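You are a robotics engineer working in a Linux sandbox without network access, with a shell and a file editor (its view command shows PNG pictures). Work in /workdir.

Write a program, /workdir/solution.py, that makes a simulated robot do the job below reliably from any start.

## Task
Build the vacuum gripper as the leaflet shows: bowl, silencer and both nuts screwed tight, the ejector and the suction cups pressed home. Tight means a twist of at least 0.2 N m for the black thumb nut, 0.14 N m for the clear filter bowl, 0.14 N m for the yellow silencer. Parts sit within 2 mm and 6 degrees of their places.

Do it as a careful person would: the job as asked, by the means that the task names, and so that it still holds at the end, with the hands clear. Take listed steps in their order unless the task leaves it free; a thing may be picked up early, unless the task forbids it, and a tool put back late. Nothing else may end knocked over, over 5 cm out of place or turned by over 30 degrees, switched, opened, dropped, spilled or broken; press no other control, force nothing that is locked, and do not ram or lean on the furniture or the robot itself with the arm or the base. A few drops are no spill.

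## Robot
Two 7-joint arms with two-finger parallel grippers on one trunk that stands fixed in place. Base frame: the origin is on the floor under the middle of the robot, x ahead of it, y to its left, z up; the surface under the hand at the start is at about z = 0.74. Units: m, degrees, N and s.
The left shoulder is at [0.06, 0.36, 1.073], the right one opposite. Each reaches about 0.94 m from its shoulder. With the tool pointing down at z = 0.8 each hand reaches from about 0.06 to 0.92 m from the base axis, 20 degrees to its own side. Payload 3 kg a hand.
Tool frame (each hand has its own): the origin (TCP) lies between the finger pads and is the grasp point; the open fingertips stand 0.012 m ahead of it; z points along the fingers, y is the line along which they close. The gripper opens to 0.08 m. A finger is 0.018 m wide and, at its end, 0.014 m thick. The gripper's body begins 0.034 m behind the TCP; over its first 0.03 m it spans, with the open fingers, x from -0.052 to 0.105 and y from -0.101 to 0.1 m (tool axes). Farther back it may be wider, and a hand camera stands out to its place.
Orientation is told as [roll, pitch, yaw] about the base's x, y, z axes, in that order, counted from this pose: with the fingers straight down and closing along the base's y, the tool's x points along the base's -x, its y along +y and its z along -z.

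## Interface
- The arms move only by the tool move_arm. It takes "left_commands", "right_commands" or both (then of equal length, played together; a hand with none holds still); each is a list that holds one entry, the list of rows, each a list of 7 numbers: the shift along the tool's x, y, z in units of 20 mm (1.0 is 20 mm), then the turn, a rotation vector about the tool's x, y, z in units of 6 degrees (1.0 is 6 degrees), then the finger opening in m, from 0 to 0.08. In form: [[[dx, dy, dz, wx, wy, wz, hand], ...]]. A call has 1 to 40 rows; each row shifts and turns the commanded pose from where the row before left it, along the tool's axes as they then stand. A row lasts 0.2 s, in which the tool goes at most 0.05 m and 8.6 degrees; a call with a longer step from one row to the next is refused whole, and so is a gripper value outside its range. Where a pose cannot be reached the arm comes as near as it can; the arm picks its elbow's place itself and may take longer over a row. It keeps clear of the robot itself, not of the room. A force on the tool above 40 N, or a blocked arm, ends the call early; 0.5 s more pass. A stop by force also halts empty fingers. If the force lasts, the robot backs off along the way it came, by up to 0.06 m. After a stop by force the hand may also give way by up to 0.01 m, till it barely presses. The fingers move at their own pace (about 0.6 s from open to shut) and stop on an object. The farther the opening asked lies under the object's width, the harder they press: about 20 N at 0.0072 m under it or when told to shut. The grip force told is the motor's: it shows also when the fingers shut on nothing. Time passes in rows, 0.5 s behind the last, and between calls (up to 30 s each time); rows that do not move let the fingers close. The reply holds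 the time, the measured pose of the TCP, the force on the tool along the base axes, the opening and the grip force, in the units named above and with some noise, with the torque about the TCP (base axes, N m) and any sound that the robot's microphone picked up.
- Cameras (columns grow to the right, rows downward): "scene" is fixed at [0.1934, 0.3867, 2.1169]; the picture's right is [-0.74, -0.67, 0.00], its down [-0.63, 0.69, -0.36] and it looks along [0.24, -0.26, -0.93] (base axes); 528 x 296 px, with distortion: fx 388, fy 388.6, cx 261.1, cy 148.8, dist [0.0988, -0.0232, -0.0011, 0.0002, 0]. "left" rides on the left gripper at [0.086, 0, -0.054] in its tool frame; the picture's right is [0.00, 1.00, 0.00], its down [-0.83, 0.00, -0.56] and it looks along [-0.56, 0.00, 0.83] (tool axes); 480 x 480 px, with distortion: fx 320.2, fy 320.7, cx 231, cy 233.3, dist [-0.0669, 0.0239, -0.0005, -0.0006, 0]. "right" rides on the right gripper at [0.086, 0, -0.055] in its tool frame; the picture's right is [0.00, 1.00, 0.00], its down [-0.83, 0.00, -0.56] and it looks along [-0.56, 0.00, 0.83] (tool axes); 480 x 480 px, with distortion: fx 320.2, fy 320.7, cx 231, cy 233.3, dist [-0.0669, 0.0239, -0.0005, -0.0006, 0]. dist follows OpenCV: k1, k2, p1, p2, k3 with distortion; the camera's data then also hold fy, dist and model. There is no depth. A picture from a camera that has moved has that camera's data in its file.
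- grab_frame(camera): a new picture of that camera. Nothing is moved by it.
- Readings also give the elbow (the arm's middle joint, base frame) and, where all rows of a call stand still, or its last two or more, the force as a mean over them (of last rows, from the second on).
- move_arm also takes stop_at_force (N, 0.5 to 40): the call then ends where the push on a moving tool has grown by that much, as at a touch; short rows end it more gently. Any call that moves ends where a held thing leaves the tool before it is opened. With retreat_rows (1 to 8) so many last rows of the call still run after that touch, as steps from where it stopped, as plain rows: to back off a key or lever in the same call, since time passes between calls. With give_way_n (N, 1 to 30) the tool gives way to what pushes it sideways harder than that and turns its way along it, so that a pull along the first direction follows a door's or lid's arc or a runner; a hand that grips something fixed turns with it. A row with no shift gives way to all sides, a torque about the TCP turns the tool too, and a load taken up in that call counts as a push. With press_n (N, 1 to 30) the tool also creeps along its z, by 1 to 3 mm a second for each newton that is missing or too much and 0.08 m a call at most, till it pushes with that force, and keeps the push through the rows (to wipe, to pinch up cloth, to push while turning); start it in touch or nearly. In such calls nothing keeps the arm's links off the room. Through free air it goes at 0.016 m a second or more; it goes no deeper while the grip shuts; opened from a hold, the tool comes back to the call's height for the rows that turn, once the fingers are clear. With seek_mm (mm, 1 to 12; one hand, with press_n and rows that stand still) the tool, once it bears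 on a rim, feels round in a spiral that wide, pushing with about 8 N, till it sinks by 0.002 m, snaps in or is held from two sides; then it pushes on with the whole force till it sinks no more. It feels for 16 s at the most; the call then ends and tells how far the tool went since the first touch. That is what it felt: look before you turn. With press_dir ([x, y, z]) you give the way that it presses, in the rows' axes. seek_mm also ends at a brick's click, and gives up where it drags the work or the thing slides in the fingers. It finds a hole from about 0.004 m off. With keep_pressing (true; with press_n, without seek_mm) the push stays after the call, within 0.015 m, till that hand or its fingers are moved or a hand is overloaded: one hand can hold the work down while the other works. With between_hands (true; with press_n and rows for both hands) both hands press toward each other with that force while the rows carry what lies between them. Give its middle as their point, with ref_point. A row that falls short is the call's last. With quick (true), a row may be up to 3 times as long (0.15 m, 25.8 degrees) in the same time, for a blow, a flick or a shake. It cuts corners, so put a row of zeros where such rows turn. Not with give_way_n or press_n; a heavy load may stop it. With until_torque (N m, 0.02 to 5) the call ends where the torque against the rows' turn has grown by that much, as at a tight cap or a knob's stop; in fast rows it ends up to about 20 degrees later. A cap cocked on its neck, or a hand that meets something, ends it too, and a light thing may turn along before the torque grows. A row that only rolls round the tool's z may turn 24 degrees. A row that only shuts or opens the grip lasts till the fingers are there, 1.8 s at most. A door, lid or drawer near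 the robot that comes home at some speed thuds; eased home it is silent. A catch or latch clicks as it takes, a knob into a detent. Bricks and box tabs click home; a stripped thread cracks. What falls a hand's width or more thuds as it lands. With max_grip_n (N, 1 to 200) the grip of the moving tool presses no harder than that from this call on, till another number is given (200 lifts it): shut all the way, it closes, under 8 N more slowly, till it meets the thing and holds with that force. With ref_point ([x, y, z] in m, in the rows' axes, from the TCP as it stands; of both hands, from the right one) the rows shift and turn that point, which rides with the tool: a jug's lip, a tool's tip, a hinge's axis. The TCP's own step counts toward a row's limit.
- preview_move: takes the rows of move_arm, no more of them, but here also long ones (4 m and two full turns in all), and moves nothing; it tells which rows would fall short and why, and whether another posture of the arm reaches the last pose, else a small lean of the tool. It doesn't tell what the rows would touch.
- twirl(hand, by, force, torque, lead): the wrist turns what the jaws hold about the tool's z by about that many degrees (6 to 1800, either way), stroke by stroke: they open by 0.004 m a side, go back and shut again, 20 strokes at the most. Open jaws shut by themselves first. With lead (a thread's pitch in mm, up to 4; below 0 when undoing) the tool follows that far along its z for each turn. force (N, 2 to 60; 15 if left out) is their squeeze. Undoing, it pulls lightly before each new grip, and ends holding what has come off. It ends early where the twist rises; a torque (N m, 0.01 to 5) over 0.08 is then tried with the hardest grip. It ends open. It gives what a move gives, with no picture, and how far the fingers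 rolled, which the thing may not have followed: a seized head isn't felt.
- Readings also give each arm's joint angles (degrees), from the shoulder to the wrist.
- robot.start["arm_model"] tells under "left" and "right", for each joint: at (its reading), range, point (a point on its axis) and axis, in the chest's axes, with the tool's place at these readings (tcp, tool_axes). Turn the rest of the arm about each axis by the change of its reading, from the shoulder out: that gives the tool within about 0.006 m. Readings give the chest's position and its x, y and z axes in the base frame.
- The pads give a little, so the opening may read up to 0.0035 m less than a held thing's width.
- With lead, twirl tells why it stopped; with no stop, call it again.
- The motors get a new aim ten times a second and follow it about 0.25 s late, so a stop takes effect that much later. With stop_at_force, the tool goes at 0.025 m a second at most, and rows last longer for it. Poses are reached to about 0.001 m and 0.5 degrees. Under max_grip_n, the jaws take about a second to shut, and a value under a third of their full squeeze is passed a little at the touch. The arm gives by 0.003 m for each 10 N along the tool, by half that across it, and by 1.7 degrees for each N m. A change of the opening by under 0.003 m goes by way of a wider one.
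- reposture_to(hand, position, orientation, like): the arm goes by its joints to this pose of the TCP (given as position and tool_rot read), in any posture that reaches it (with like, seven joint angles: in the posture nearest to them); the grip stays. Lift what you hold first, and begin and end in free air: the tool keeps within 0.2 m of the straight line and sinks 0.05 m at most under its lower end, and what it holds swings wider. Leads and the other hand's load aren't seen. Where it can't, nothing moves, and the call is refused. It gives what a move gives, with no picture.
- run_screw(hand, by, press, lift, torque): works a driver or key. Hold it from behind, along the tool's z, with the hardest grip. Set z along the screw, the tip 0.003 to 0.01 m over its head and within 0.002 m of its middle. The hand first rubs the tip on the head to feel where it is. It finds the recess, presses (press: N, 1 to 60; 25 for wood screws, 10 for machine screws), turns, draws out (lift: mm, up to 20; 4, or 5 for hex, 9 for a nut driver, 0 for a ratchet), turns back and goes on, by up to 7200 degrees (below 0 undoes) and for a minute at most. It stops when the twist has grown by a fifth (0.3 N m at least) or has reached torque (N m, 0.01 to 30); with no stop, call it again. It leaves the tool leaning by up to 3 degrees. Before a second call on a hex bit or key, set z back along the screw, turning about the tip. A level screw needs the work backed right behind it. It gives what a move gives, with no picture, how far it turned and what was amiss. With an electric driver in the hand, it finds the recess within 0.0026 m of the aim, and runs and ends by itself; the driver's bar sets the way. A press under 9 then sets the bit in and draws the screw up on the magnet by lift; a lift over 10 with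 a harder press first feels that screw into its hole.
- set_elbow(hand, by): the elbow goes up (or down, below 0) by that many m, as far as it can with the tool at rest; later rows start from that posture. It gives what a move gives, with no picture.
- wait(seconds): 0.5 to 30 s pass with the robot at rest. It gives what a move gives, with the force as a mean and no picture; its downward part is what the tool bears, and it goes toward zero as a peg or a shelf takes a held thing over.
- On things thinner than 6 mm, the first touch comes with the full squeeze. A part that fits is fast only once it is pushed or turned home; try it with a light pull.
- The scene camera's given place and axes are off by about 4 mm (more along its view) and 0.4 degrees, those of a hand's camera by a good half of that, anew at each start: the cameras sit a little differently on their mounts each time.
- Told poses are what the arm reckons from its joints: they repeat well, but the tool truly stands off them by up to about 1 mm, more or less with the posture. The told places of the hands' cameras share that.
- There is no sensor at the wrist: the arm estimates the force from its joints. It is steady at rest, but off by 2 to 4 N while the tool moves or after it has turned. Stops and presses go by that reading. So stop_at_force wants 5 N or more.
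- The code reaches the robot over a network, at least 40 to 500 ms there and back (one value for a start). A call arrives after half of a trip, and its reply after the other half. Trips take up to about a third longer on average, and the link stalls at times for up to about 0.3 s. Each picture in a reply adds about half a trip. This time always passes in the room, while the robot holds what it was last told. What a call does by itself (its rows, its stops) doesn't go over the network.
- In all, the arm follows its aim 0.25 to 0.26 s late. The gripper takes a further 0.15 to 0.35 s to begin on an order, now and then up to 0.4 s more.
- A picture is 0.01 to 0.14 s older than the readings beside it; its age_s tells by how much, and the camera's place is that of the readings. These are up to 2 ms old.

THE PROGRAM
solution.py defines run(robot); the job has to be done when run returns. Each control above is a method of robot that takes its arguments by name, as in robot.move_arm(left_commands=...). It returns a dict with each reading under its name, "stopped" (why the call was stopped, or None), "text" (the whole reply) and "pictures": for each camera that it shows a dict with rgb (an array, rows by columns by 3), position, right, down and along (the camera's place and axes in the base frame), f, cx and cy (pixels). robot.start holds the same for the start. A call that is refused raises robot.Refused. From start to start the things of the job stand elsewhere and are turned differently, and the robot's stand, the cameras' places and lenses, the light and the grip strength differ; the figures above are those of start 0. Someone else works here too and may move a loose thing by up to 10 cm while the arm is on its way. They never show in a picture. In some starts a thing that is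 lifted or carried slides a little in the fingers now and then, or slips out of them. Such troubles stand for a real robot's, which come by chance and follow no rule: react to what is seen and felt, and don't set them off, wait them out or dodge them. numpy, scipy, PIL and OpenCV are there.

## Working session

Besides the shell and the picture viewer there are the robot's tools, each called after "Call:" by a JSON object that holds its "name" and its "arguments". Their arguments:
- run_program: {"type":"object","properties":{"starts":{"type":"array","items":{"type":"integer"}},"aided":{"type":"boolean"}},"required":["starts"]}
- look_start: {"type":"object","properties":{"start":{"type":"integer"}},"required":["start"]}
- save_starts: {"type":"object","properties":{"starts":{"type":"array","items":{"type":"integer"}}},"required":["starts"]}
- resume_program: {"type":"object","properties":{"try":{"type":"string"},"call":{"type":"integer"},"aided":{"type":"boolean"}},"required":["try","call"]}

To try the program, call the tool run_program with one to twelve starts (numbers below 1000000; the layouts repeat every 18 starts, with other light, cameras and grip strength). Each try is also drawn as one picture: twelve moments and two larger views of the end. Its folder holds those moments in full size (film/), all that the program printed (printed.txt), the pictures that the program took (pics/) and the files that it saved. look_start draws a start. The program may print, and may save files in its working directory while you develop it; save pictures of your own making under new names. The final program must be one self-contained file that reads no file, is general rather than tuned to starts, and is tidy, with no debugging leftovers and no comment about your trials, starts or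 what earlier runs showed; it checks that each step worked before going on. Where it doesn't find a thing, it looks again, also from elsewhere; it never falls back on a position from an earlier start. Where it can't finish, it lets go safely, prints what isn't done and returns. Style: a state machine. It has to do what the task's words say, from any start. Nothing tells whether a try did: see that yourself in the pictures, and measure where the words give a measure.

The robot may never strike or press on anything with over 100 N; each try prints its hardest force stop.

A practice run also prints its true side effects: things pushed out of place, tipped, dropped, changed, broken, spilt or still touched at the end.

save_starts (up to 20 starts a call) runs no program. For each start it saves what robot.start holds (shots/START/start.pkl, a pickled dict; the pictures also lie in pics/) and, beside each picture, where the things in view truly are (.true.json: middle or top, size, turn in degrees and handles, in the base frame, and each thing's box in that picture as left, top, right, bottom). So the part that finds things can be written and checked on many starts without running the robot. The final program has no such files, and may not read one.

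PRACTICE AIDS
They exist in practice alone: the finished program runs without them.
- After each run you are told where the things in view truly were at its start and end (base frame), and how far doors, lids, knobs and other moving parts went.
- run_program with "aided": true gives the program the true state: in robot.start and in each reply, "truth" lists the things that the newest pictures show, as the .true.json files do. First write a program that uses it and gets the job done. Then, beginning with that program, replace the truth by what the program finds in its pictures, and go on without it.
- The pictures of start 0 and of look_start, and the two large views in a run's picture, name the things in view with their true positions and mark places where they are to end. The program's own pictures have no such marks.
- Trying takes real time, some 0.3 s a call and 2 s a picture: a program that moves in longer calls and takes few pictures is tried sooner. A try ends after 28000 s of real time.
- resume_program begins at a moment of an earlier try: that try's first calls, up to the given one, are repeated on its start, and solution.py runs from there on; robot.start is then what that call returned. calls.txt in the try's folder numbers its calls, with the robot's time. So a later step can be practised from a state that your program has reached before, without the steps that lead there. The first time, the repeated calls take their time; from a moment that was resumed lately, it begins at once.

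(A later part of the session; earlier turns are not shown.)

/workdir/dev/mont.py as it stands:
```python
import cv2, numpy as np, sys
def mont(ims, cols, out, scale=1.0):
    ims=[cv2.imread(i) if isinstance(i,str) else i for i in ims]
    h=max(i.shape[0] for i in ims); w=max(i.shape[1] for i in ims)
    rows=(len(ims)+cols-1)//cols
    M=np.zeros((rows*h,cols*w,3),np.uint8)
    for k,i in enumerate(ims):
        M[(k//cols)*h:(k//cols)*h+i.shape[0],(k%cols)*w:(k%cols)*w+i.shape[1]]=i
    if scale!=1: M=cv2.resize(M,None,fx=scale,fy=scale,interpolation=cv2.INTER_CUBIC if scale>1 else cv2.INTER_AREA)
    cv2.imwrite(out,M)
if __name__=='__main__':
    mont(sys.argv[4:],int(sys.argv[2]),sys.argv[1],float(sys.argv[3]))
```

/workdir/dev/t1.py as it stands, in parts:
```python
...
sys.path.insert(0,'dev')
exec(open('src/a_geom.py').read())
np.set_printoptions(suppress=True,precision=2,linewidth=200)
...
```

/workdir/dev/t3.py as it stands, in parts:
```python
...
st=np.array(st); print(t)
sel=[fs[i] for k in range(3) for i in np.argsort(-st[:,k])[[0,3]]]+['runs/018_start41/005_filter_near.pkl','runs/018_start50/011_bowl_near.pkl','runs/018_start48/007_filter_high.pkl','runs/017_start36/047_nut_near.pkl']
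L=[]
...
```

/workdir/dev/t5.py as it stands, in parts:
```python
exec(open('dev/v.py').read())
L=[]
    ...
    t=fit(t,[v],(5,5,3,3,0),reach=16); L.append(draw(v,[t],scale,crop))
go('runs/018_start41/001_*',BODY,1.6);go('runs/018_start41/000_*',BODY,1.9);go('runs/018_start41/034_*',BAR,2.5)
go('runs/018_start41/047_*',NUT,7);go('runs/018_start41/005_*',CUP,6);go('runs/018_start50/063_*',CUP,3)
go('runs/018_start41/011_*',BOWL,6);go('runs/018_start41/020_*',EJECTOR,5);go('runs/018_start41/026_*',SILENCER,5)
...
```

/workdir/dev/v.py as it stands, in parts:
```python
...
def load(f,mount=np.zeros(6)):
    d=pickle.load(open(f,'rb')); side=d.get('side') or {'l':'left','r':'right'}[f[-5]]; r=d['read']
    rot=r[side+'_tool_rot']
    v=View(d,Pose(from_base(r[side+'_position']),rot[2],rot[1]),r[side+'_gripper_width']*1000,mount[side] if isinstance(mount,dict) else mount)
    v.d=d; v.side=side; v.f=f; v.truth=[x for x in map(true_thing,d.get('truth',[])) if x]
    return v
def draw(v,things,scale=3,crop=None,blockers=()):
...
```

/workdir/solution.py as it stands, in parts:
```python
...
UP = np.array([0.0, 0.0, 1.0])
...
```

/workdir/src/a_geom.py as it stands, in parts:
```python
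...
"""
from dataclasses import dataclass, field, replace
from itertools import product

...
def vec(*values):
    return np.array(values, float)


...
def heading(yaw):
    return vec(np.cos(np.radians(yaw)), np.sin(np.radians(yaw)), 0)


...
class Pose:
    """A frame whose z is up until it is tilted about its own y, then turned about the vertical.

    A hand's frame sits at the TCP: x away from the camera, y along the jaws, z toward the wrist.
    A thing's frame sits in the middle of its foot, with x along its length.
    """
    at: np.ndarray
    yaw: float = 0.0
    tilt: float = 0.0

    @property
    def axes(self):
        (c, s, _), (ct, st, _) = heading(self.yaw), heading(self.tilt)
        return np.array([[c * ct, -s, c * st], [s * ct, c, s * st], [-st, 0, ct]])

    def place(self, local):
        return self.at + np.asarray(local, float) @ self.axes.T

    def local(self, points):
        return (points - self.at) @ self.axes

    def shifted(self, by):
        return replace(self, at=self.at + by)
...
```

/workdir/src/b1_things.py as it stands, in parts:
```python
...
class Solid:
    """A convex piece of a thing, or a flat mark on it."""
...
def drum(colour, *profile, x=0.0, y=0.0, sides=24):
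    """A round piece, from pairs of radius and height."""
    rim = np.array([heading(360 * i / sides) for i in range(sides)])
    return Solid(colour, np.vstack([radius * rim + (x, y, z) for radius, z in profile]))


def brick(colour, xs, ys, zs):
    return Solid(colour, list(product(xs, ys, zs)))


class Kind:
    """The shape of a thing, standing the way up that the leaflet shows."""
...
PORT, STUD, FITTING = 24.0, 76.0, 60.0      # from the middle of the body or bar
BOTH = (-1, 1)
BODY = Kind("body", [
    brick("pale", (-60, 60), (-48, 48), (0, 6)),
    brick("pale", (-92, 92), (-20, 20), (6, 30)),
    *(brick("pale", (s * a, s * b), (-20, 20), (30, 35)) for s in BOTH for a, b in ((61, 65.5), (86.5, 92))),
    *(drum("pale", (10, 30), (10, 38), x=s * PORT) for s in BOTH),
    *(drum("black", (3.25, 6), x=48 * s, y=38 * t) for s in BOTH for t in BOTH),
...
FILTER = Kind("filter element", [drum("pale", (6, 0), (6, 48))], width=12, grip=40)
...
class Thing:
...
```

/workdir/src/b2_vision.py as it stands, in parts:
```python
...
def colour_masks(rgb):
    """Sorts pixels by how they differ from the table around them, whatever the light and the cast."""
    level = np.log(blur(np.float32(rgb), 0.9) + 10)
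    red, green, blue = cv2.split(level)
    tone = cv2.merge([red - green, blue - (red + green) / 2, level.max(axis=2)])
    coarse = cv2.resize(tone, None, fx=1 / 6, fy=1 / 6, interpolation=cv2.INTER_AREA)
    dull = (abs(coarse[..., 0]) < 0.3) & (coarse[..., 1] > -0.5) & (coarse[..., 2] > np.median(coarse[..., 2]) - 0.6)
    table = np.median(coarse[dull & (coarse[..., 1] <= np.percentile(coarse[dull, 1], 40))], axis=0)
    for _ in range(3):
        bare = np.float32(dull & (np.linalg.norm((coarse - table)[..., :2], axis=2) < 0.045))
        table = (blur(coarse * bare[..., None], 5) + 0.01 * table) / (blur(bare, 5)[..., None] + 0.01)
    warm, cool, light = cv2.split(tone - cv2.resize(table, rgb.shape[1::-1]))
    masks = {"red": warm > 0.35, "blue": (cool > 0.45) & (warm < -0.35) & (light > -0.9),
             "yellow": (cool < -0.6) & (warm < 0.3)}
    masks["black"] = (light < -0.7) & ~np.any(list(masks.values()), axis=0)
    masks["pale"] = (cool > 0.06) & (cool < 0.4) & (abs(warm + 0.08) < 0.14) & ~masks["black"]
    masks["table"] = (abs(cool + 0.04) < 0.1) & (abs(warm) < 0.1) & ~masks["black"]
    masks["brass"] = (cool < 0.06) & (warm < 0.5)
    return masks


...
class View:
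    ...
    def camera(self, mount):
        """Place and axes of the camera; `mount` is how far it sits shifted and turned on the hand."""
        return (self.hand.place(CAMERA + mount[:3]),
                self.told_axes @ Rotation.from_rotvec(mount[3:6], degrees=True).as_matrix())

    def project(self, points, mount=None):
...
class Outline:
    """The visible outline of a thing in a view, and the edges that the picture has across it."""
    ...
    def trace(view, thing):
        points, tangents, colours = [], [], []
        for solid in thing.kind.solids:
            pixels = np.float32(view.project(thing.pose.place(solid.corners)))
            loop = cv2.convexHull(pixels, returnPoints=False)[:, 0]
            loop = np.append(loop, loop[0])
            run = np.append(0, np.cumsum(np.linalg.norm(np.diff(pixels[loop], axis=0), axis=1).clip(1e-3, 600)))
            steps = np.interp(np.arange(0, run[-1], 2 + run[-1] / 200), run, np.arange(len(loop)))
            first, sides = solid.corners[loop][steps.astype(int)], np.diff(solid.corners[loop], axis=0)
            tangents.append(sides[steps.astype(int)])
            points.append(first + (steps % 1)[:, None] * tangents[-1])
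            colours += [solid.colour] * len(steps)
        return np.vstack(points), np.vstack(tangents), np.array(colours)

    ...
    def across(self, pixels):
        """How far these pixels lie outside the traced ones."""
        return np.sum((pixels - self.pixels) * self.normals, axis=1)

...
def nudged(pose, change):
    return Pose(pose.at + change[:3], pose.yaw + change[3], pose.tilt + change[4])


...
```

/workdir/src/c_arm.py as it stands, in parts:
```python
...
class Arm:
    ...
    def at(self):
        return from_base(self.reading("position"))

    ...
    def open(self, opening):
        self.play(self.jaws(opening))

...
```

View /workdir/view/a.png

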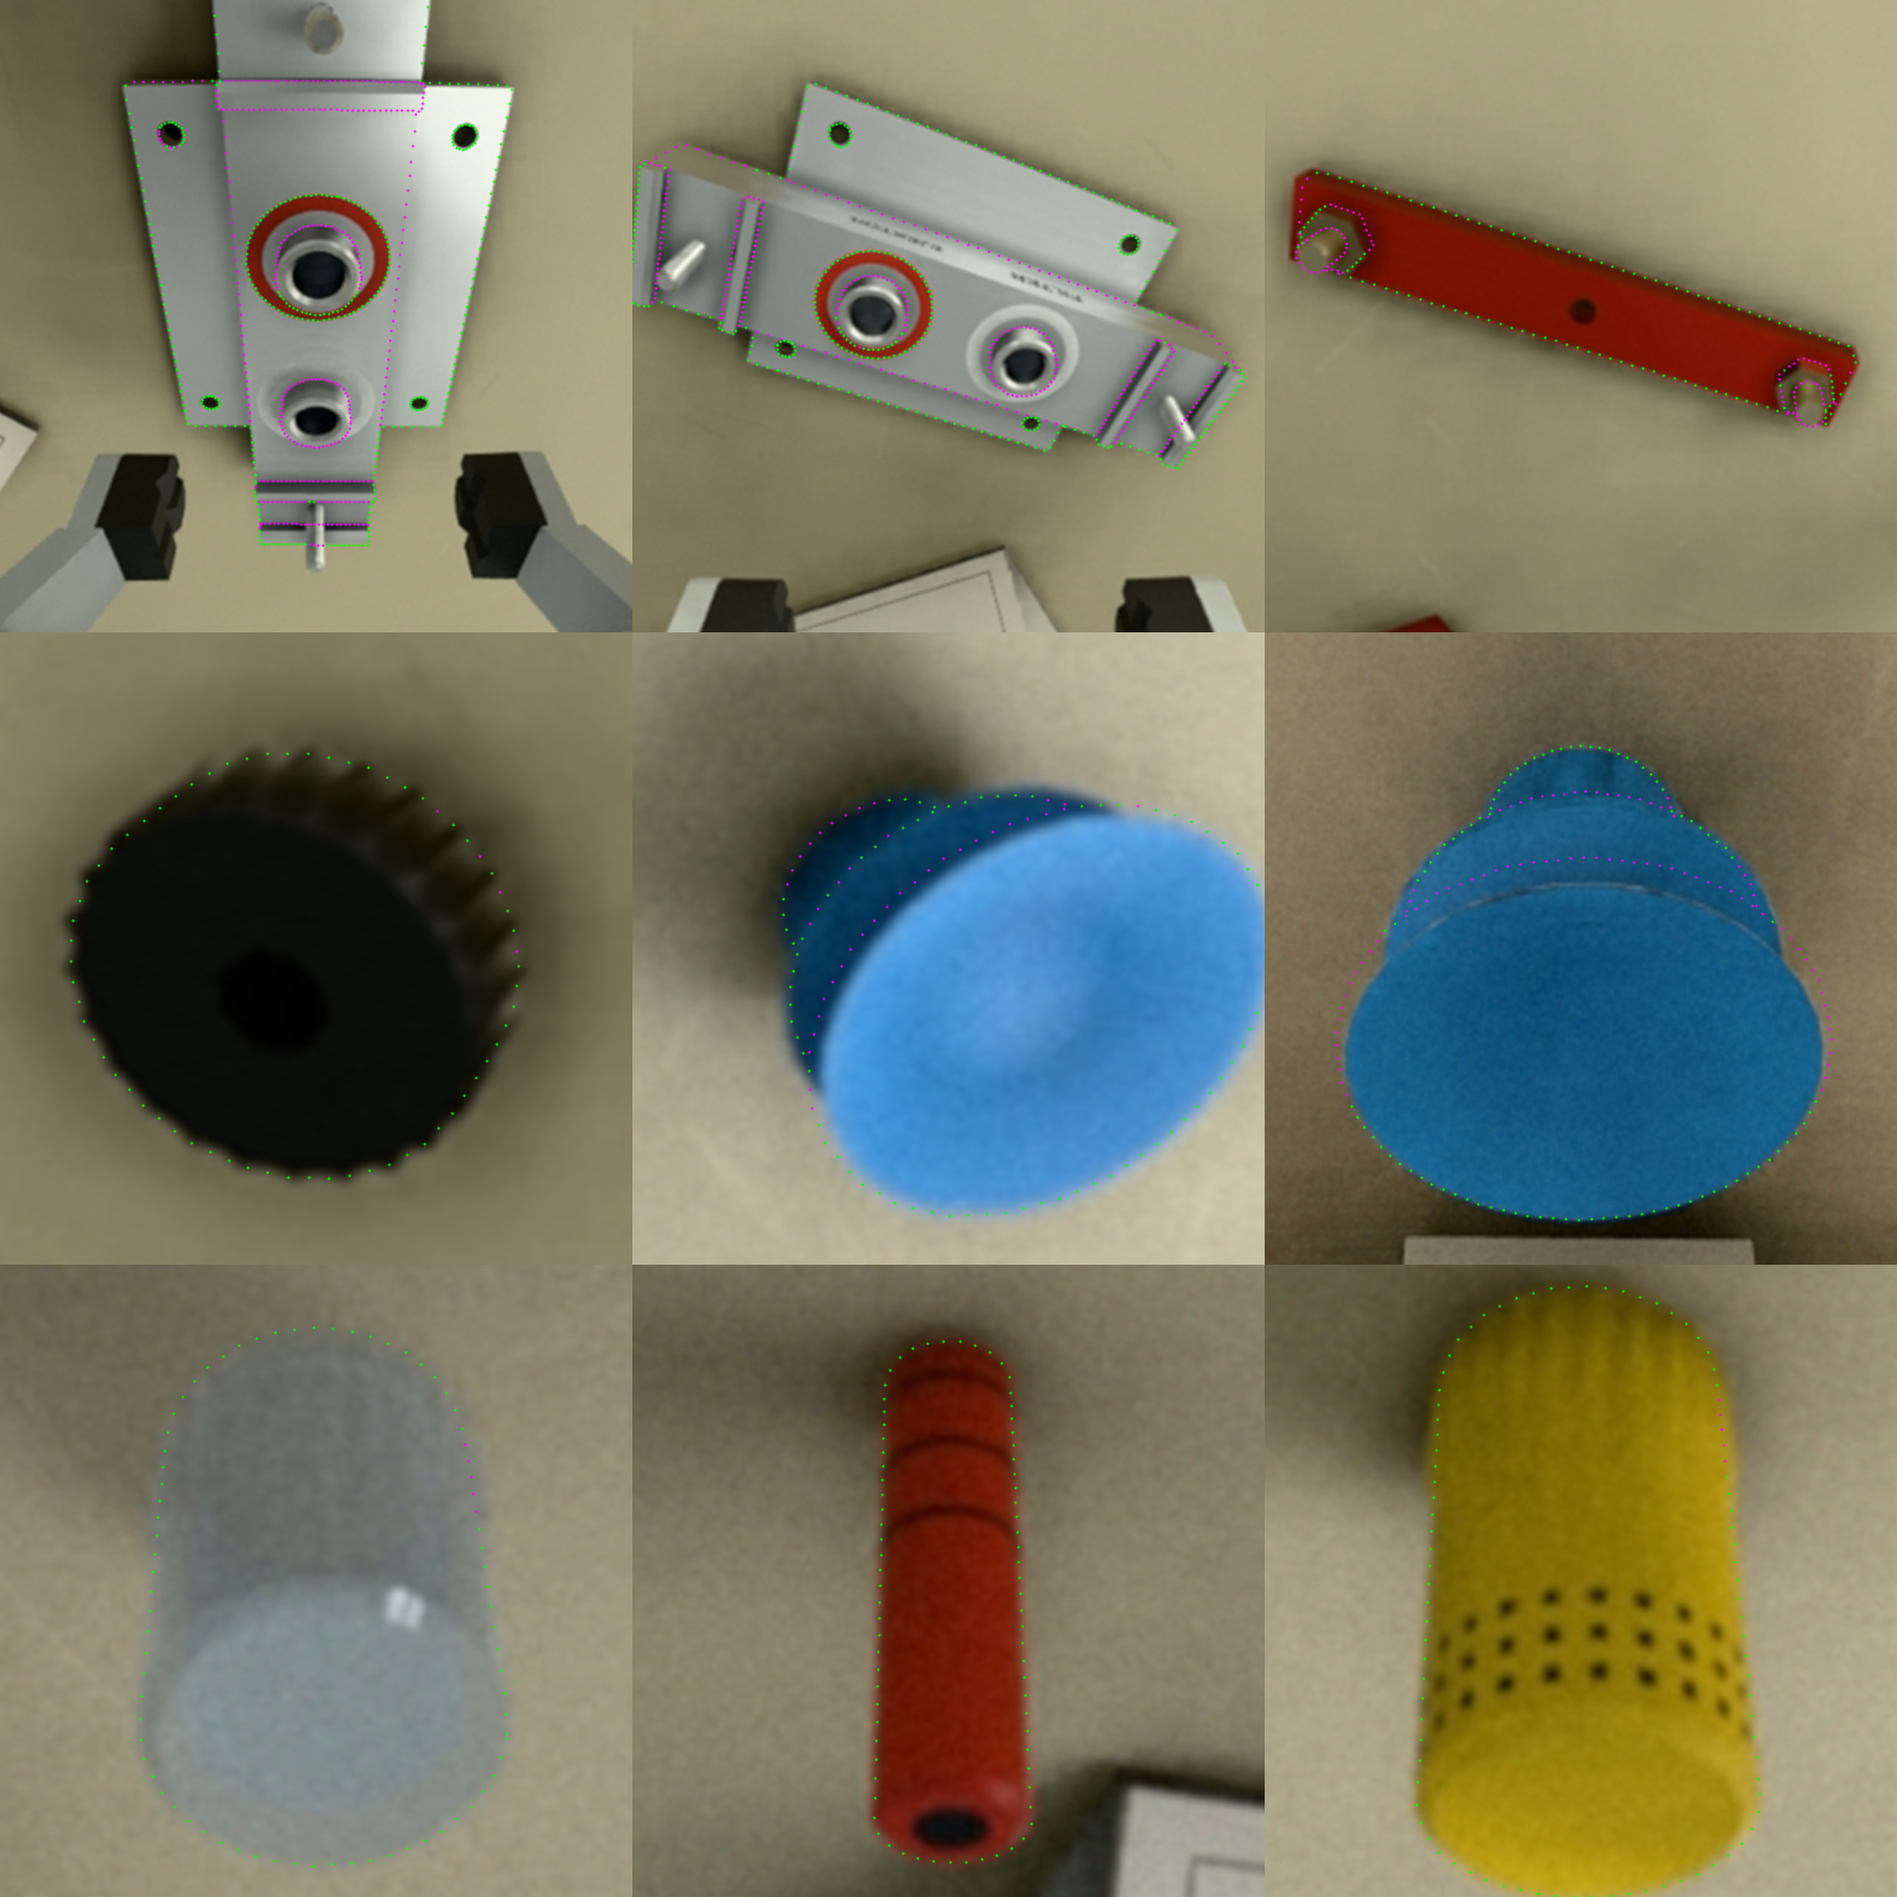

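```bash
cd /workdir && python - <<'E'
import re
p='src/a_geom.py'; s=open(p).read()
s=s.replace("from dataclasses import dataclass, field, replace\n","from dataclasses import dataclass, replace\nfrom functools import cached_property\n")
s=s.replace('''    tilt: float = 0.0

    @property
    def axes(self):
        (c, s, _), (ct, st, _) = heading(self.yaw), heading(self.tilt)
        return np.array([[c * ct, -s, c * st], [s * ct, c, s * st], [-st, 0, ct]])
''','''    tilt: float = 0.0
    roll: float = 0.0

    @cached_property
    def axes(self):
        return Rotation.from_euler("xyz", (self.roll, self.tilt, self.yaw), degrees=True).as_matrix()
''')
s=s.replace("A frame whose z is up until it is tilted about its own y, then turned about the vertical.","A frame whose z is up until it is rolled about x, tilted about y and turned about the vertical.")
open(p,'w').write(s)
p='dev/v.py'; s=open(p).read()
s=s.replace("rot[2],rot[1])","rot[2],rot[1],rot[0])")
open(p,'w').write(s)
E
cat > dev/bundle.py <<'E'
exec(open('dev/v.py').read())
import scipy.sparse as sp, scipy.sparse.linalg as spl
SH=dict(px0=-9,pz0=-11,px1=9,pz1=4.5,pyo=10.5,pyi=0.8,
 pl=60,pw=48,ph=6,bl=92,bw=20,hr=3.25,hx=48,hy=38,rr=17.5,rz=30,
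 fr=6,fc=.7,fd=.7,er=6,ec=.7,ed=.7,b0=13,b1=12.6,bc=1.5,s0=13,s1=12.5,sc=1.5,nr=12.3,nz=6,
 c0=7,c1=12,c1z=13,c2=15,c2z=23.3,al=70,aw=10,ah=10,ho=3.2)
def kinds(S,w=80):
    g=type('S',(),S)
    K={}
    K['pads']=Kind("pads",[brick("black",(g.px0,g.px1),(s*(w/2+g.pyi),s*(w/2+g.pyo)),(g.pz0,g.pz1)) for s in BOTH])
    K[BODY.name]=Kind("body",[brick("pale",(-g.pl,g.pl),(-g.pw,g.pw),(0,g.ph)),brick("pale",(-g.bl,g.bl),(-g.bw,g.bw),(6,30)),*BODY.solids[2:8],*(drum("black",(g.hr,g.ph),x=g.hx*s,y=g.hy*t) for s in BOTH for t in BOTH),drum("red",(g.rr,g.rz),x=PORT)])
    K[FILTER.name]=Kind(FILTER.name,[drum("pale",(g.fr-g.fd,0),(g.fr,1),(g.fr,47),(g.fr-g.fc,48))])
    K[EJECTOR.name]=Kind(EJECTOR.name,[drum("red",(g.er-g.ed,0),(g.er,1),(g.er,47),(g.er-g.ec,48))])
    K[BOWL.name]=Kind(BOWL.name,[drum("pale",(g.b0,0),(g.b1,34),(g.b1-g.bc,36))])
    K[SILENCER.name]=Kind(SILENCER.name,[drum("yellow",(g.s0,0),(g.s1,44),(g.s1-g.sc,46))])
    K[NUT.name]=Kind(NUT.name,[drum("black",(g.nr,g.nz),(g.nr,16)),NUT.solids[1]])
    K[CUP.name]=Kind(CUP.name,[drum("blue",(9,19),(g.c2,g.c2z),(g.c2,24)),drum("blue",(8,10),(g.c1,g.c1z),(8,17)),drum("blue",(g.c0,0),(g.c0,10))])
    K[BAR.name]=Kind(BAR.name,[brick("red",(-g.al,g.al),(-g.aw,g.aw),(0,g.ah)),*BAR.solids[1:]])
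    return K
def bary(kind,pts):
    # express each point by its two corners
    C=kind.corners; out=[]; base=np.cumsum([0]+[len(s.corners) for s in kind.solids])
    I=np.concatenate([np.triu_indices(len(s.corners),1)+b for s,b in zip(kind.solids,base)],axis=1)
    A=C[I[0]];D=C[I[1]]-A; n=(D*D).sum(1)+1e-12
    for p in pts:
        t=(((p-A)*D).sum(1)/n).clip(0,1); k=np.argmin(np.linalg.norm(A+t[:,None]*D-p,axis=1)); out.append((I[0][k],I[1][k],t[k]))
    o=np.array(out); return o[:,0].astype(int),o[:,1].astype(int),o[:,2:]
runs=['017_start36','018_start37','018_start41','018_start48','018_start50']
groups=[]; M={}
for run in runs:
    fs=sorted(glob.glob('runs/%s/0*.pkl'%run))
    for i,f in enumerate(fs):
        if f.endswith('_far.pkl'):
            vs=[load(f),load(fs[i+1])]; key=(run,vs[0].side); M[key]=np.zeros(7)
            for t in vs[1].truth:
                if t.kind is STAND or t.pose.at[2]>2 or (t.kind is BODY and i>6): continue
                if not any(np.linalg.norm(u.pose.at-t.pose.at)<1 for u in vs[0].truth): continue
                if all(Outline(v,t,1).share_seen>.4 and np.linalg.norm(v.eye-t.middle)<270 for v in vs): groups.append([key,vs,t.kind.name,t.pose,t.pose])
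            for v in vs: groups.append([key,[v],'pads',v.hand,v.hand])
print(len(groups))
names=list(SH); S0=dict(SH); keys=list(M)
for key in keys:
    v=[g for g in groups if g[0]==key and g[2]=='pads'][0][1][0]; fg=v.fingers; v.fingers=None
    M[key][:3]=-v.hand.local(fit(Thing(kinds(SH,v.width)['pads'],v.hand),[v],(8,8,8,0,0),reach=20).pose.at); v.fingers=fg
for it in range(7):
    K=kinds(SH); dK={n:kinds({**SH,n:SH[n]+.01}) for n in names}
    N=len(names)+7*len(keys)+4*len(groups); H=np.zeros((N,N)); b=np.zeros(N); res={}
    for gi,(key,vs,kn,pose,p0) in enumerate(groups):
        for v in vs:
            m=M[key]; v.eye,v.axes=v.camera(m); v.focal=vec(320.2,320.7)*(1+m[6]/100)
        if it==0 and kn!='pads': pose=groups[gi][3]=fit(Thing(K[kn],pose),vs,(3,3,1,1,0)).pose
        for v in vs:
            kind=K[kn]; fg=v.fingers
            if kn=='pads': kind=Kind('pads',[Solid('black',s.corners+np.sign(s.corners)*(0,v.width/2-40,0)) for s in kind.solids]); v.fingers=None
            o=Outline(v,Thing(kind,pose),4); v.fingers=fg
            if not len(o.points): continue
            wd=2 if it<3 else 1.2
            pull=o.edges*(o.inside&~o.outside)*np.exp(-.5*(o.offsets/wd)**2); mass=pull.sum(1)+1e-9; r=pull@o.offsets/mass; w=mass/(mass+.3)*(o.colours!='brass')
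            res.setdefault(kn,[]).append(np.sqrt((w*r*r).sum()/w.sum()))
            P=pose.place(o.points); J=[];ix=[]
            for j in range(6): J.append(o.across(v.project(P,m[:6]+np.eye(6)[j]*.01))*100); ix.append(len(names)+7*keys.index(key)+j)
            J.append(((o.pixels-v.centre)*o.normals).sum(1)/100); ix.append(ix[-1]+1)
            if kn!='pads':
                for j in range(4): J.append(o.across(v.project(nudged(pose,np.eye(5)[j]*.01).place(o.points)))*100); ix.append(len(names)+7*len(keys)+4*gi+j)
            a,c,t=bary(kind,o.points)
            for j,n in enumerate(names):
                dC=dK[n][kn].corners-K[kn].corners
                if dC.any(): J.append(o.across(v.project(pose.place(o.points+dC[a]*(1-t)+dC[c]*t)))*100); ix.append(j)
            J=np.array(J); H[np.ix_(ix,ix)]+=(J*w)@J.T; b[ix]+=(J*w)@r
    sig=np.r_[[1]*len(names),[4,4,4,.3,.3,.3,1]*len(keys),[3,3,.7,2]*len(groups)]
    cur=np.r_[[SH[n]-S0[n] for n in names],np.concatenate([M[k] for k in keys]),np.concatenate([np.r_[g[3].at-g[4].at,g[3].yaw-g[4].yaw] for g in groups])]
    d=np.linalg.solve(H+np.diag(4/sig**2),b-4*cur/sig**2)
    for j,n in enumerate(names): SH[n]+=d[j]
    for j,k in enumerate(keys): M[k]+=d[len(names)+7*j:][:7]
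    for j,g in enumerate(groups):
        if g[2]!='pads': g[3]=nudged(g[3],np.r_[d[len(names)+7*len(keys)+4*j:][:4],0])
    print(it,{k:round(np.mean(v),2).item() for k,v in res.items()},flush=True)
print({k:round(float(v),2) for k,v in SH.items()})
for k in keys:
    E=np.array([g[3].at-g[4].at for g in groups if g[0]==k and g[2]!='pads']); print(k,M[k],len(E),E.mean(0),E.std(0))
pickle.dump(M,open('dev/mounts.pkl','wb'))
E
time python dev/bundle.py
```

```text
146
0 {'body': 1.35, 'filter element': 0.84, 'pads': 1.35, 'suction cup': 1.57, 'ejector': 0.7, 'filter bowl': 1.46, 'silencer': 1.56, 'cross bar': 1.05, 'thumb nut': 1.05}
1 {'body': 0.75, 'filter element': 0.71, 'pads': 1.3, 'suction cup': 0.84, 'ejector': 0.36, 'filter bowl': 0.69, 'silencer': 0.55, 'cross bar': 0.34, 'thumb nut': 0.77}
2 {'body': 0.67, 'filter element': 0.69, 'pads': 1.18, 'suction cup': 0.89, 'ejector': 0.34, 'filter bowl': 0.57, 'silencer': 0.52, 'cross bar': 0.26, 'thumb nut': 0.77}
3 {'body': 0.57, 'filter element': 0.54, 'pads': 1.0, 'suction cup': 0.68, 'ejector': 0.32, 'filter bowl': 0.49, 'silencer': 0.49, 'cross bar': 0.25, 'thumb nut': 0.6}
4 {'body': 0.56, 'filter element': 0.51, 'pads': 0.94, 'suction cup': 0.67, 'ejector': 0.31, 'filter bowl': 0.48, 'silencer': 0.48, 'cross bar': 0.26, 'thumb nut': 0.55}
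5 {'body': 0.56, 'filter element': 0.5, 'pads': 0.91, 'suction cup': 0.65, 'ejector': 0.32, 'filter bowl': 0.49, 'silencer': 0.47, 'cross bar': 0.25, 'thumb nut': 0.54}
6 {'body': 0.56, 'filter element': 0.5, 'pads': 0.88, 'suction cup': 0.66, 'ejector': 0.32, 'filter bowl': 0.49, 'silencer': 0.48, 'cross bar': 0.25, 'thumb nut': 0.53}
{'px0': -10.31, 'pz0': -8.55, 'px1': 9.48, 'pz1': 4.84, 'pyo': 8.78, 'pyi': 0.14, 'pl': 59.52, 'pw': 47.99, 'ph': 6.55, 'bl': 92.13, 'bw': 20.19, 'hr': 3.08, 'hx': 48.19, 'hy': 38.09, 'rr': 17.47, 'rz': 30.36, 'fr': 5.92, 'fc': 0.66, 'fd': 0.85, 'er': 5.84, 'ec': 0.75, 'ed': 0.7, 'b0': 13.65, 'b1': 12.99, 'bc': 1.61, 's0': 13.45, 's1': 12.94, 'sc': 1.64, 'nr': 12.32, 'nz': 7.65, 'c0': 7.91, 'c1': 13.25, 'c1z': 13.14, 'c2': 14.89, 'c2z': 20.1, 'al': 70.22, 'aw': 10.05, 'ah': 9.65, 'ho': 3.2}
('017_start36', 'left') [-1.07 -2.69  2.08 -0.02 -0.03  0.13 -0.2 ] 9 [ 0.27 -0.17 -0.17] [0.48 0.56 0.21]
('017_start36', 'right') [ 1.44  1.86  2.38 -0.38 -0.05  0.12  0.11] 7 [ 0.35 -0.07  0.08] [0.28 0.25 0.18]
('018_start37', 'left') [ 0.03 -0.71 -1.22 -0.15 -0.01 -0.23 -0.47] 6 [ 0.01  0.05 -0.06] [0.36 0.37 0.18]
('018_start37', 'right') [ 0.24 -0.17 -0.43  0.26  0.02  0.18 -0.16] 3 [0.68 0.41 0.17] [0.11 0.2  0.07]
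('018_start41', 'left') [ 1.11 -1.75 -2.68 -0.27  0.23  0.09 -0.68] 7 [-0.27 -0.11 -0.29] [0.28 0.29 0.19]
('018_start41', 'right') [-0.4  -1.3   0.18  0.21 -0.33 -0.05  0.44] 7 [0.14 1.31 0.93] [0.53 0.52 0.13]
('018_start48', 'left') [ 1.12  0.61 -2.53 -0.22  0.25  0.06 -0.71] 6 [-0.77  1.15 -0.38] [0.51 0.26 0.32]
('018_start48', 'right') [ 4.15  0.35 -4.22  0.24  0.03 -0.28 -0.91] 3 [-0.41  0.19 -0.35] [0.26 0.19 0.26]
('018_start50', 'left') [-3.24 -0.77  2.46 -0.18 -0.17 -0.15 -0.67] 15 [-0.67  0.09 -0.09] [0.29 0.21 0.25]
('018_start50', 'right') [ 0.69 -3.2  -2.91  0.07 -0.    0.12 -0.25] 1 [0.   0.54 0.02] [0. 0. 0.]
real	0m28.946s
user	0m28.583s
sys	0m0.608s
```

```bash
cd /workdir && python - <<'E'
p='dev/bundle.py'; s=open(p).read()
s=s.replace("px0=-9,pz0=-11,px1=9,pz1=4.5,pyo=10.5,pyi=0.8,","pz0=-9.85,pz1=5.2,py0=9.3,py1=9.3,py2=9.3,")
s=s.replace('''[brick("black",(g.px0,g.px1),(s*(w/2+g.pyi),s*(w/2+g.pyo)),(g.pz0,g.pz1)) for s in BOTH]''','''[Solid("black",[(x,s*(w/2+y),z) for s in BOTH for x,y,z in((-8.75,g.py0,g.pz0),(-8.75,g.py1,g.pz1),(8.75,g.py2,g.pz1))])]''')
s=s.replace("c0=7,c1=12,c1z=13,c2=15,c2z=23.3","c0=7.5,c1=13,c1z=13,c2=15,c2z=23.3")
s=s.replace("b0=13,b1=12.6,bc=1.5,s0=13,s1=12.5","b0=13.5,b1=13,bc=1.5,s0=13.5,s1=13")
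s=s.replace('''drum("blue",(9,19),(g.c2,g.c2z),(g.c2,24))''','''drum("blue",(9,19),(g.c2,g.c2z),(g.c2,g.c2z+.7))''')
s=s.replace("range(7):\n    K=","range(10):\n    K=")
s=s.replace("[4,4,4,.3,.3,.3,1]","[4,4,4,.3,.3,.3,float(sys.argv[1])]")
s+='''
L=[]
for g in [g for g in groups if g[2]=='pads'][::24][:3]:
    v=g[1][0]; v.fingers=None; L.append(draw(v,[Thing(kinds(SH,v.width)['pads'],g[3])],4)[1200:1700])
C=[draw(v,[Thing(K[g[2]],g[3])],6,480) for g in groups if g[2]==CUP.name for v in g[1][1:]]
L.append(np.hstack(C[:4]))
mont(L,1,'view/a.png')
'''
s=s.replace("    print(it,","    if it==9: print(it,")
open(p,'w').write(s)
E
python dev/bundle.py 1; python dev/bundle.py 0.001
```

```text
146
9 {'body': 0.57, 'filter element': 0.49, 'pads': 0.74, 'suction cup': 0.55, 'ejector': 0.31, 'filter bowl': 0.49, 'silencer': 0.49, 'cross bar': 0.25, 'thumb nut': 0.53}
{'pz0': -9.36, 'pz1': 5.4, 'py0': 9.46, 'py1': 9.02, 'py2': 7.8, 'pl': 59.37, 'pw': 47.91, 'ph': 6.73, 'bl': 92.08, 'bw': 20.22, 'hr': 3.08, 'hx': 48.05, 'hy': 38.04, 'rr': 17.41, 'rz': 30.62, 'fr': 5.91, 'fc': 0.62, 'fd': 0.84, 'er': 5.83, 'ec': 0.74, 'ed': 0.9, 'b0': 13.59, 'b1': 12.96, 'bc': 1.61, 's0': 13.41, 's1': 12.92, 'sc': 1.58, 'nr': 12.32, 'nz': 7.77, 'c0': 7.92, 'c1': 13.34, 'c1z': 13.4, 'c2': 15.11, 'c2z': 23.02, 'al': 70.07, 'aw': 10.04, 'ah': 9.63, 'ho': 3.2}
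('017_start36', 'left') [-0.43 -2.85  2.44  0.19  0.03  0.06 -0.04] 9 [ 0.27 -0.15 -0.17] [0.43 0.41 0.17]
('017_start36', 'right') [ 2.01  1.99  3.17 -0.09 -0.13  0.15  0.7 ] 7 [ 0.41 -0.06  0.01] [0.34 0.27 0.21]
('018_start37', 'left') [ 0.64 -0.76 -1.04  0.01  0.02 -0.2  -0.53] 6 [ 0.09  0.03 -0.01] [0.37 0.32 0.24]
('018_start37', 'right') [ 0.74 -0.32  0.15  0.48  0.07  0.13  0.2 ] 3 [0.54 0.32 0.19] [0.15 0.18 0.26]
('018_start41', 'left') [ 1.61 -1.94 -2.37 -0.11  0.32  0.05 -0.57] 7 [-0.2  -0.08 -0.25] [0.31 0.31 0.21]
('018_start41', 'right') [-0.17 -1.5   0.96  0.39 -0.27 -0.15  1.1 ] 7 [0.19 1.38 0.92] [0.56 0.52 0.18]
('018_start48', 'left') [ 1.61  0.45 -1.96 -0.    0.32  0.01 -0.35] 6 [-0.74  1.13 -0.35] [0.46 0.28 0.38]
('018_start48', 'right') [ 4.44  0.37 -2.99  0.59  0.01 -0.25  0.18] 3 [-0.38  0.16 -0.36] [0.24 0.2  0.22]
('018_start50', 'left') [-2.91 -0.84  3.29  0.06 -0.15 -0.19 -0.06] 15 [-0.71  0.03 -0.07] [0.34 0.26 0.35]
('018_start50', 'right') [ 1.15 -3.28 -2.37  0.27  0.02  0.09  0.09] 1 [0.05 0.54 0.19] [0. 0. 0.]
146
9 {'body': 0.57, 'filter element': 0.49, 'pads': 0.74, 'suction cup': 0.54, 'ejector': 0.33, 'filter bowl': 0.49, 'silencer': 0.49, 'cross bar': 0.26, 'thumb nut': 0.53}
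{'pz0': -9.34, 'pz1': 5.45, 'py0': 9.48, 'py1': 9.04, 'py2': 7.82, 'pl': 59.33, 'pw': 47.89, 'ph': 6.79, 'bl': 92.05, 'bw': 20.24, 'hr': 3.08, 'hx': 48.02, 'hy': 38.03, 'rr': 17.41, 'rz': 30.71, 'fr': 5.91, 'fc': 0.62, 'fd': 0.8, 'er': 5.84, 'ec': 0.72, 'ed': 0.78, 'b0': 13.64, 'b1': 12.98, 'bc': 1.56, 's0': 13.45, 's1': 12.94, 'sc': 1.52, 'nr': 12.32, 'nz': 7.76, 'c0': 7.91, 'c1': 13.35, 'c1z': 13.49, 'c2': 15.13, 'c2z': 23.07, 'al': 70.03, 'aw': 10.04, 'ah': 9.61, 'ho': 3.2}
('017_start36', 'left') [-0.52 -2.91  2.51  0.17  0.06  0.05  0.  ] 9 [ 0.3  -0.12 -0.13] [0.44 0.4  0.17]
('017_start36', 'right') [ 2.27  2.04  2.59 -0.14 -0.16  0.16  0.  ] 7 [ 0.5 -0.1  0.1] [0.33 0.29 0.16]
('018_start37', 'left') [ 0.26 -0.75 -0.53  0.    0.   -0.2  -0.  ] 6 [ 0.05 -0.01 -0.11] [0.35 0.23 0.26]
('018_start37', 'right') [ 0.78 -0.26  0.05  0.47  0.04  0.14  0.  ] 3 [0.65 0.36 0.18] [0.08 0.17 0.23]
('018_start41', 'left') [ 1.28 -1.93 -1.8  -0.07  0.3   0.05 -0.  ] 7 [-0.24 -0.12 -0.34] [0.35 0.32 0.24]
('018_start41', 'right') [ 0.29 -1.38  0.13  0.36 -0.33 -0.12  0.  ] 7 [0.22 1.3  1.05] [0.52 0.59 0.18]
('018_start48', 'left') [ 1.38  0.48 -1.6   0.01  0.3   0.01 -0.  ] 6 [-0.76  1.12 -0.39] [0.45 0.27 0.41]
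('018_start48', 'right') [ 4.46  0.42 -3.08  0.57 -0.02 -0.24  0.  ] 3 [-0.35  0.17 -0.37] [0.25 0.19 0.21]
('018_start50', 'left') [-2.98 -0.87  3.41  0.06 -0.14 -0.2  -0.  ] 15 [-0.71  0.04 -0.08] [0.34 0.25 0.35]
('018_start50', 'right') [ 1.11 -3.27 -2.34  0.27  0.    0.08  0.  ] 1 [0.11 0.54 0.1 ] [0. 0. 0.]
```

View /workdir/view/a.png

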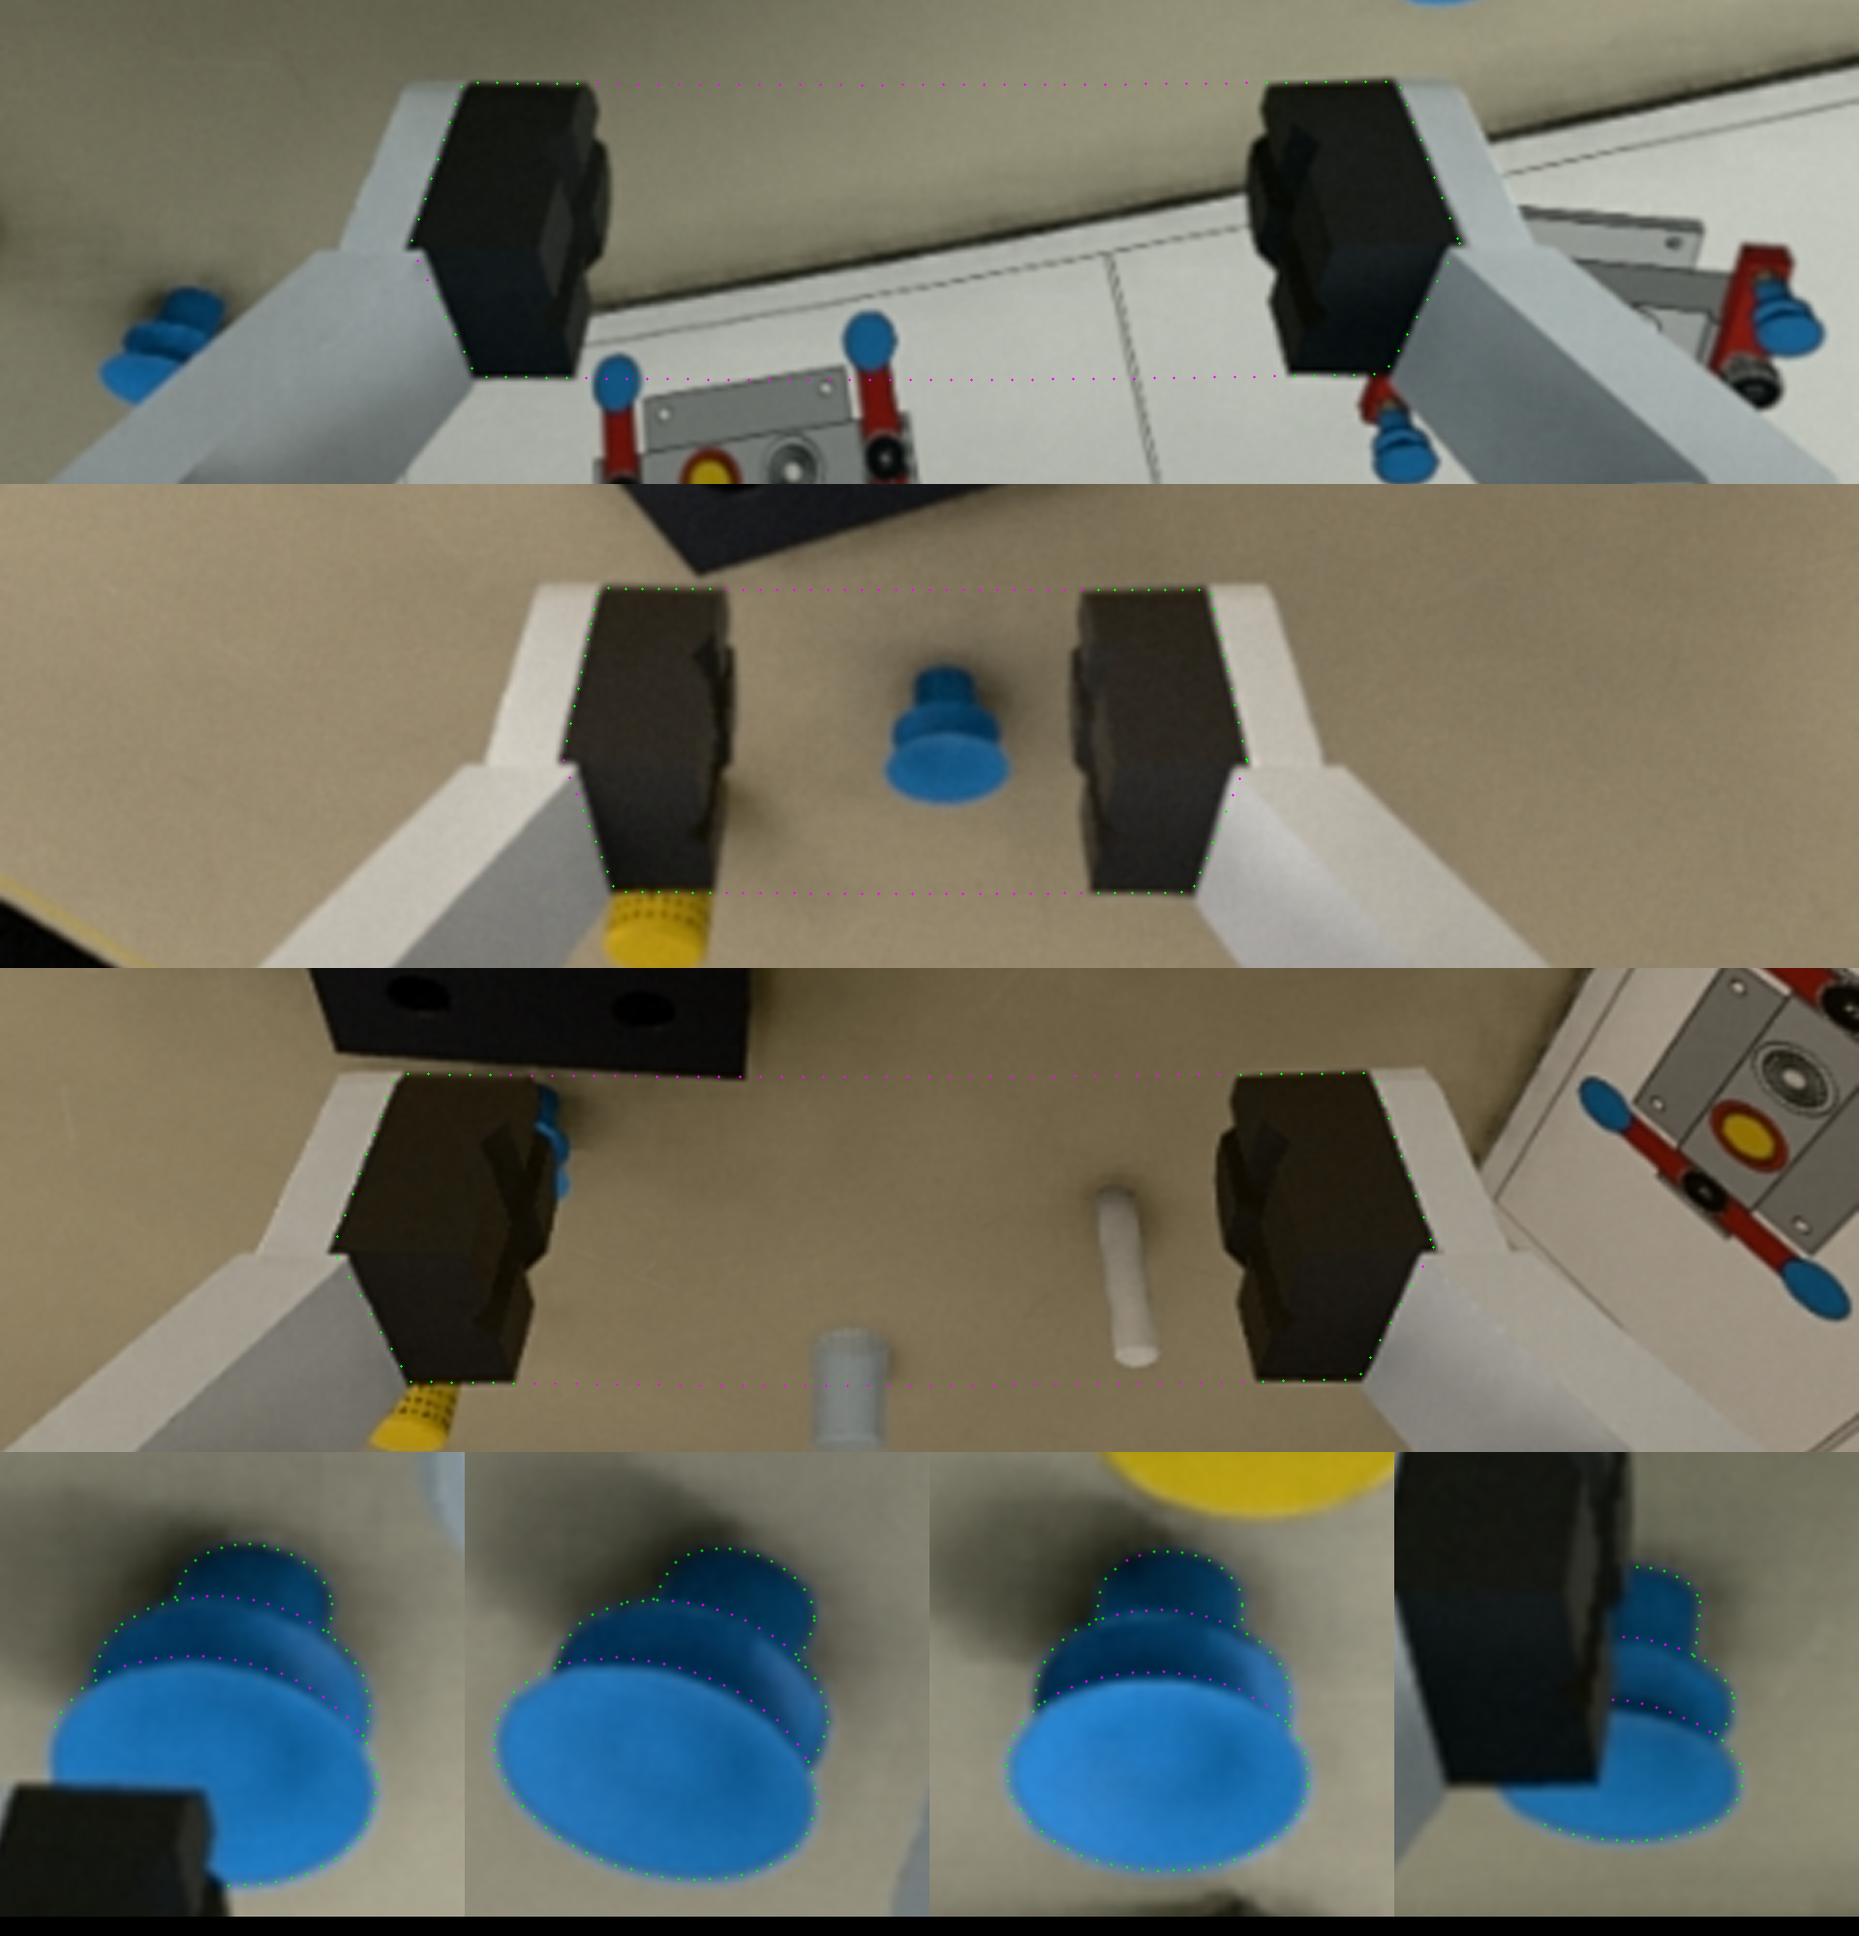

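```bash
cd /workdir && python - <<'E'
p='src/b2_vision.py'; s=open(p).read()
s=s.replace("        for solid in thing.kind.solids:\n            pixels","        for solid in (solid for solid in thing.kind.solids if solid.colour):\n            pixels")
s=s.replace('''    masks["brass"] = (cool < 0.06) & (warm < 0.5)\n''','')
open(p,'w').write(s)
p='src/b1_things.py'; s=open(p).read()
s=s.replace('"brass"','None')
open(p,'w').write(s)
p='dev/bundle.py'; s=open(p).read()
a=s.index('    K[BODY.name]'); b=s.index('    K[FILTER.name]')
s=s[:a]+'''    K[BODY.name]=Kind("body",[brick("pale",(-g.pl,g.pl),(-g.pw,g.pw),(g.ph,)),brick("pale",(-g.bl,g.bl),(-g.bw,g.bw),(g.bz,)),
      *(Solid(None,s.corners-.3*UP) for s in BODY.solids[:8]),*(brick("pale",(s*g.r0,s*g.r1),(-20,20),(g.r2,)) for s in BOTH),*(drum("black",(g.hr,g.hz),x=g.hx*s,y=g.hy*t) for s in BOTH for t in BOTH),drum("red",(g.rr,g.rz),x=PORT),drum("pale",(g.ri,g.rz),x=PORT)])
'''+s[b:]
s=s.replace("rr=17.5,","rr=17.5,ri=14,hz=6,bz=30,r0=86.5,r1=92,r2=35,")
s=s.replace("pz0=-9.85,pz1=5.2,py0=9.3,py1=9.3,py2=9.3","pz0=-9.6,pz1=5.3,py0=9.4,py1=9.1,py2=7.9")
s=s.replace("[4,4,4,.3,.3,.3,","[4,4,4,.22,.22,.22,")
a=s.index("L=[]\nfor g in [g")
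s=s[:a]+'''
L=[draw(v,[Thing(K[g[2]],g[3])],2,640) for g in groups if g[2]==BODY.name for v in g[1]]
mont(L[:6],3,'view/a.png')
'''
open(p,'w').write(s)
E
python dev/bundle.py 0.001
```

```text
145
9 {'body': 0.35, 'filter element': 0.49, 'pads': 0.73, 'suction cup': 0.54, 'ejector': 0.31, 'filter bowl': 0.48, 'silencer': 0.47, 'cross bar': 0.21, 'thumb nut': 0.55}
{'pz0': -9.83, 'pz1': 4.8, 'py0': 9.3, 'py1': 8.86, 'py2': 7.69, 'pl': 59.75, 'pw': 47.9, 'ph': 5.87, 'bl': 92.0, 'bw': 19.94, 'hr': 3.06, 'hx': 47.73, 'hy': 37.87, 'rr': 17.29, 'ri': 13.58, 'hz': 5.92, 'bz': 30.16, 'r0': 85.43, 'r1': 91.76, 'r2': 33.04, 'rz': 30.05, 'fr': 5.87, 'fc': 0.87, 'fd': 0.76, 'er': 5.79, 'ec': 0.87, 'ed': 0.92, 'b0': 13.54, 'b1': 12.88, 'bc': 1.75, 's0': 13.36, 's1': 12.85, 'sc': 1.86, 'nr': 12.24, 'nz': 7.82, 'c0': 7.86, 'c1': 13.26, 'c1z': 13.37, 'c2': 15.06, 'c2z': 22.91, 'al': 69.63, 'aw': 9.97, 'ah': 9.67, 'ho': 3.2}
('017_start36', 'left') [-0.02 -2.91  1.58  0.16  0.07  0.04  0.  ] 9 [ 0.33 -0.06 -0.11] [0.44 0.29 0.13]
('017_start36', 'right') [ 2.76  1.85  1.69 -0.14 -0.07  0.12  0.  ] 7 [ 0.3  -0.05  0.  ] [0.43 0.28 0.2 ]
('018_start37', 'left') [ 0.75 -0.61 -1.46 -0.01 -0.06 -0.18 -0.  ] 5 [-0.32 -0.04  0.04] [0.3  0.27 0.18]
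('018_start37', 'right') [ 1.19 -0.33 -0.9   0.43  0.09  0.12 -0.  ] 3 [0.4  0.23 0.18] [0.26 0.28 0.23]
('018_start41', 'left') [ 1.66 -1.79 -2.77 -0.14  0.24  0.07 -0.  ] 7 [-0.31 -0.12 -0.19] [0.54 0.39 0.24]
('018_start41', 'right') [ 0.81 -1.53 -0.77  0.37 -0.25 -0.15  0.  ] 7 [0.14 1.29 0.99] [0.49 0.46 0.14]
('018_start48', 'left') [ 1.93  0.56 -2.4   0.07  0.26  0.03 -0.  ] 6 [-0.82  1.11 -0.43] [0.44 0.27 0.29]
('018_start48', 'right') [ 4.84  0.43 -4.05  0.5  -0.01 -0.21 -0.  ] 3 [-0.41  0.19 -0.39] [0.24 0.18 0.23]
('018_start50', 'left') [-2.44 -0.86  2.46  0.05 -0.14 -0.19  0.  ] 15 [-0.73 -0.03 -0.07] [0.58 0.42 0.29]
('018_start50', 'right') [ 1.53 -3.32 -3.33  0.2   0.04  0.07  0.  ] 1 [0.03 0.57 0.15] [0. 0. 0.]
```

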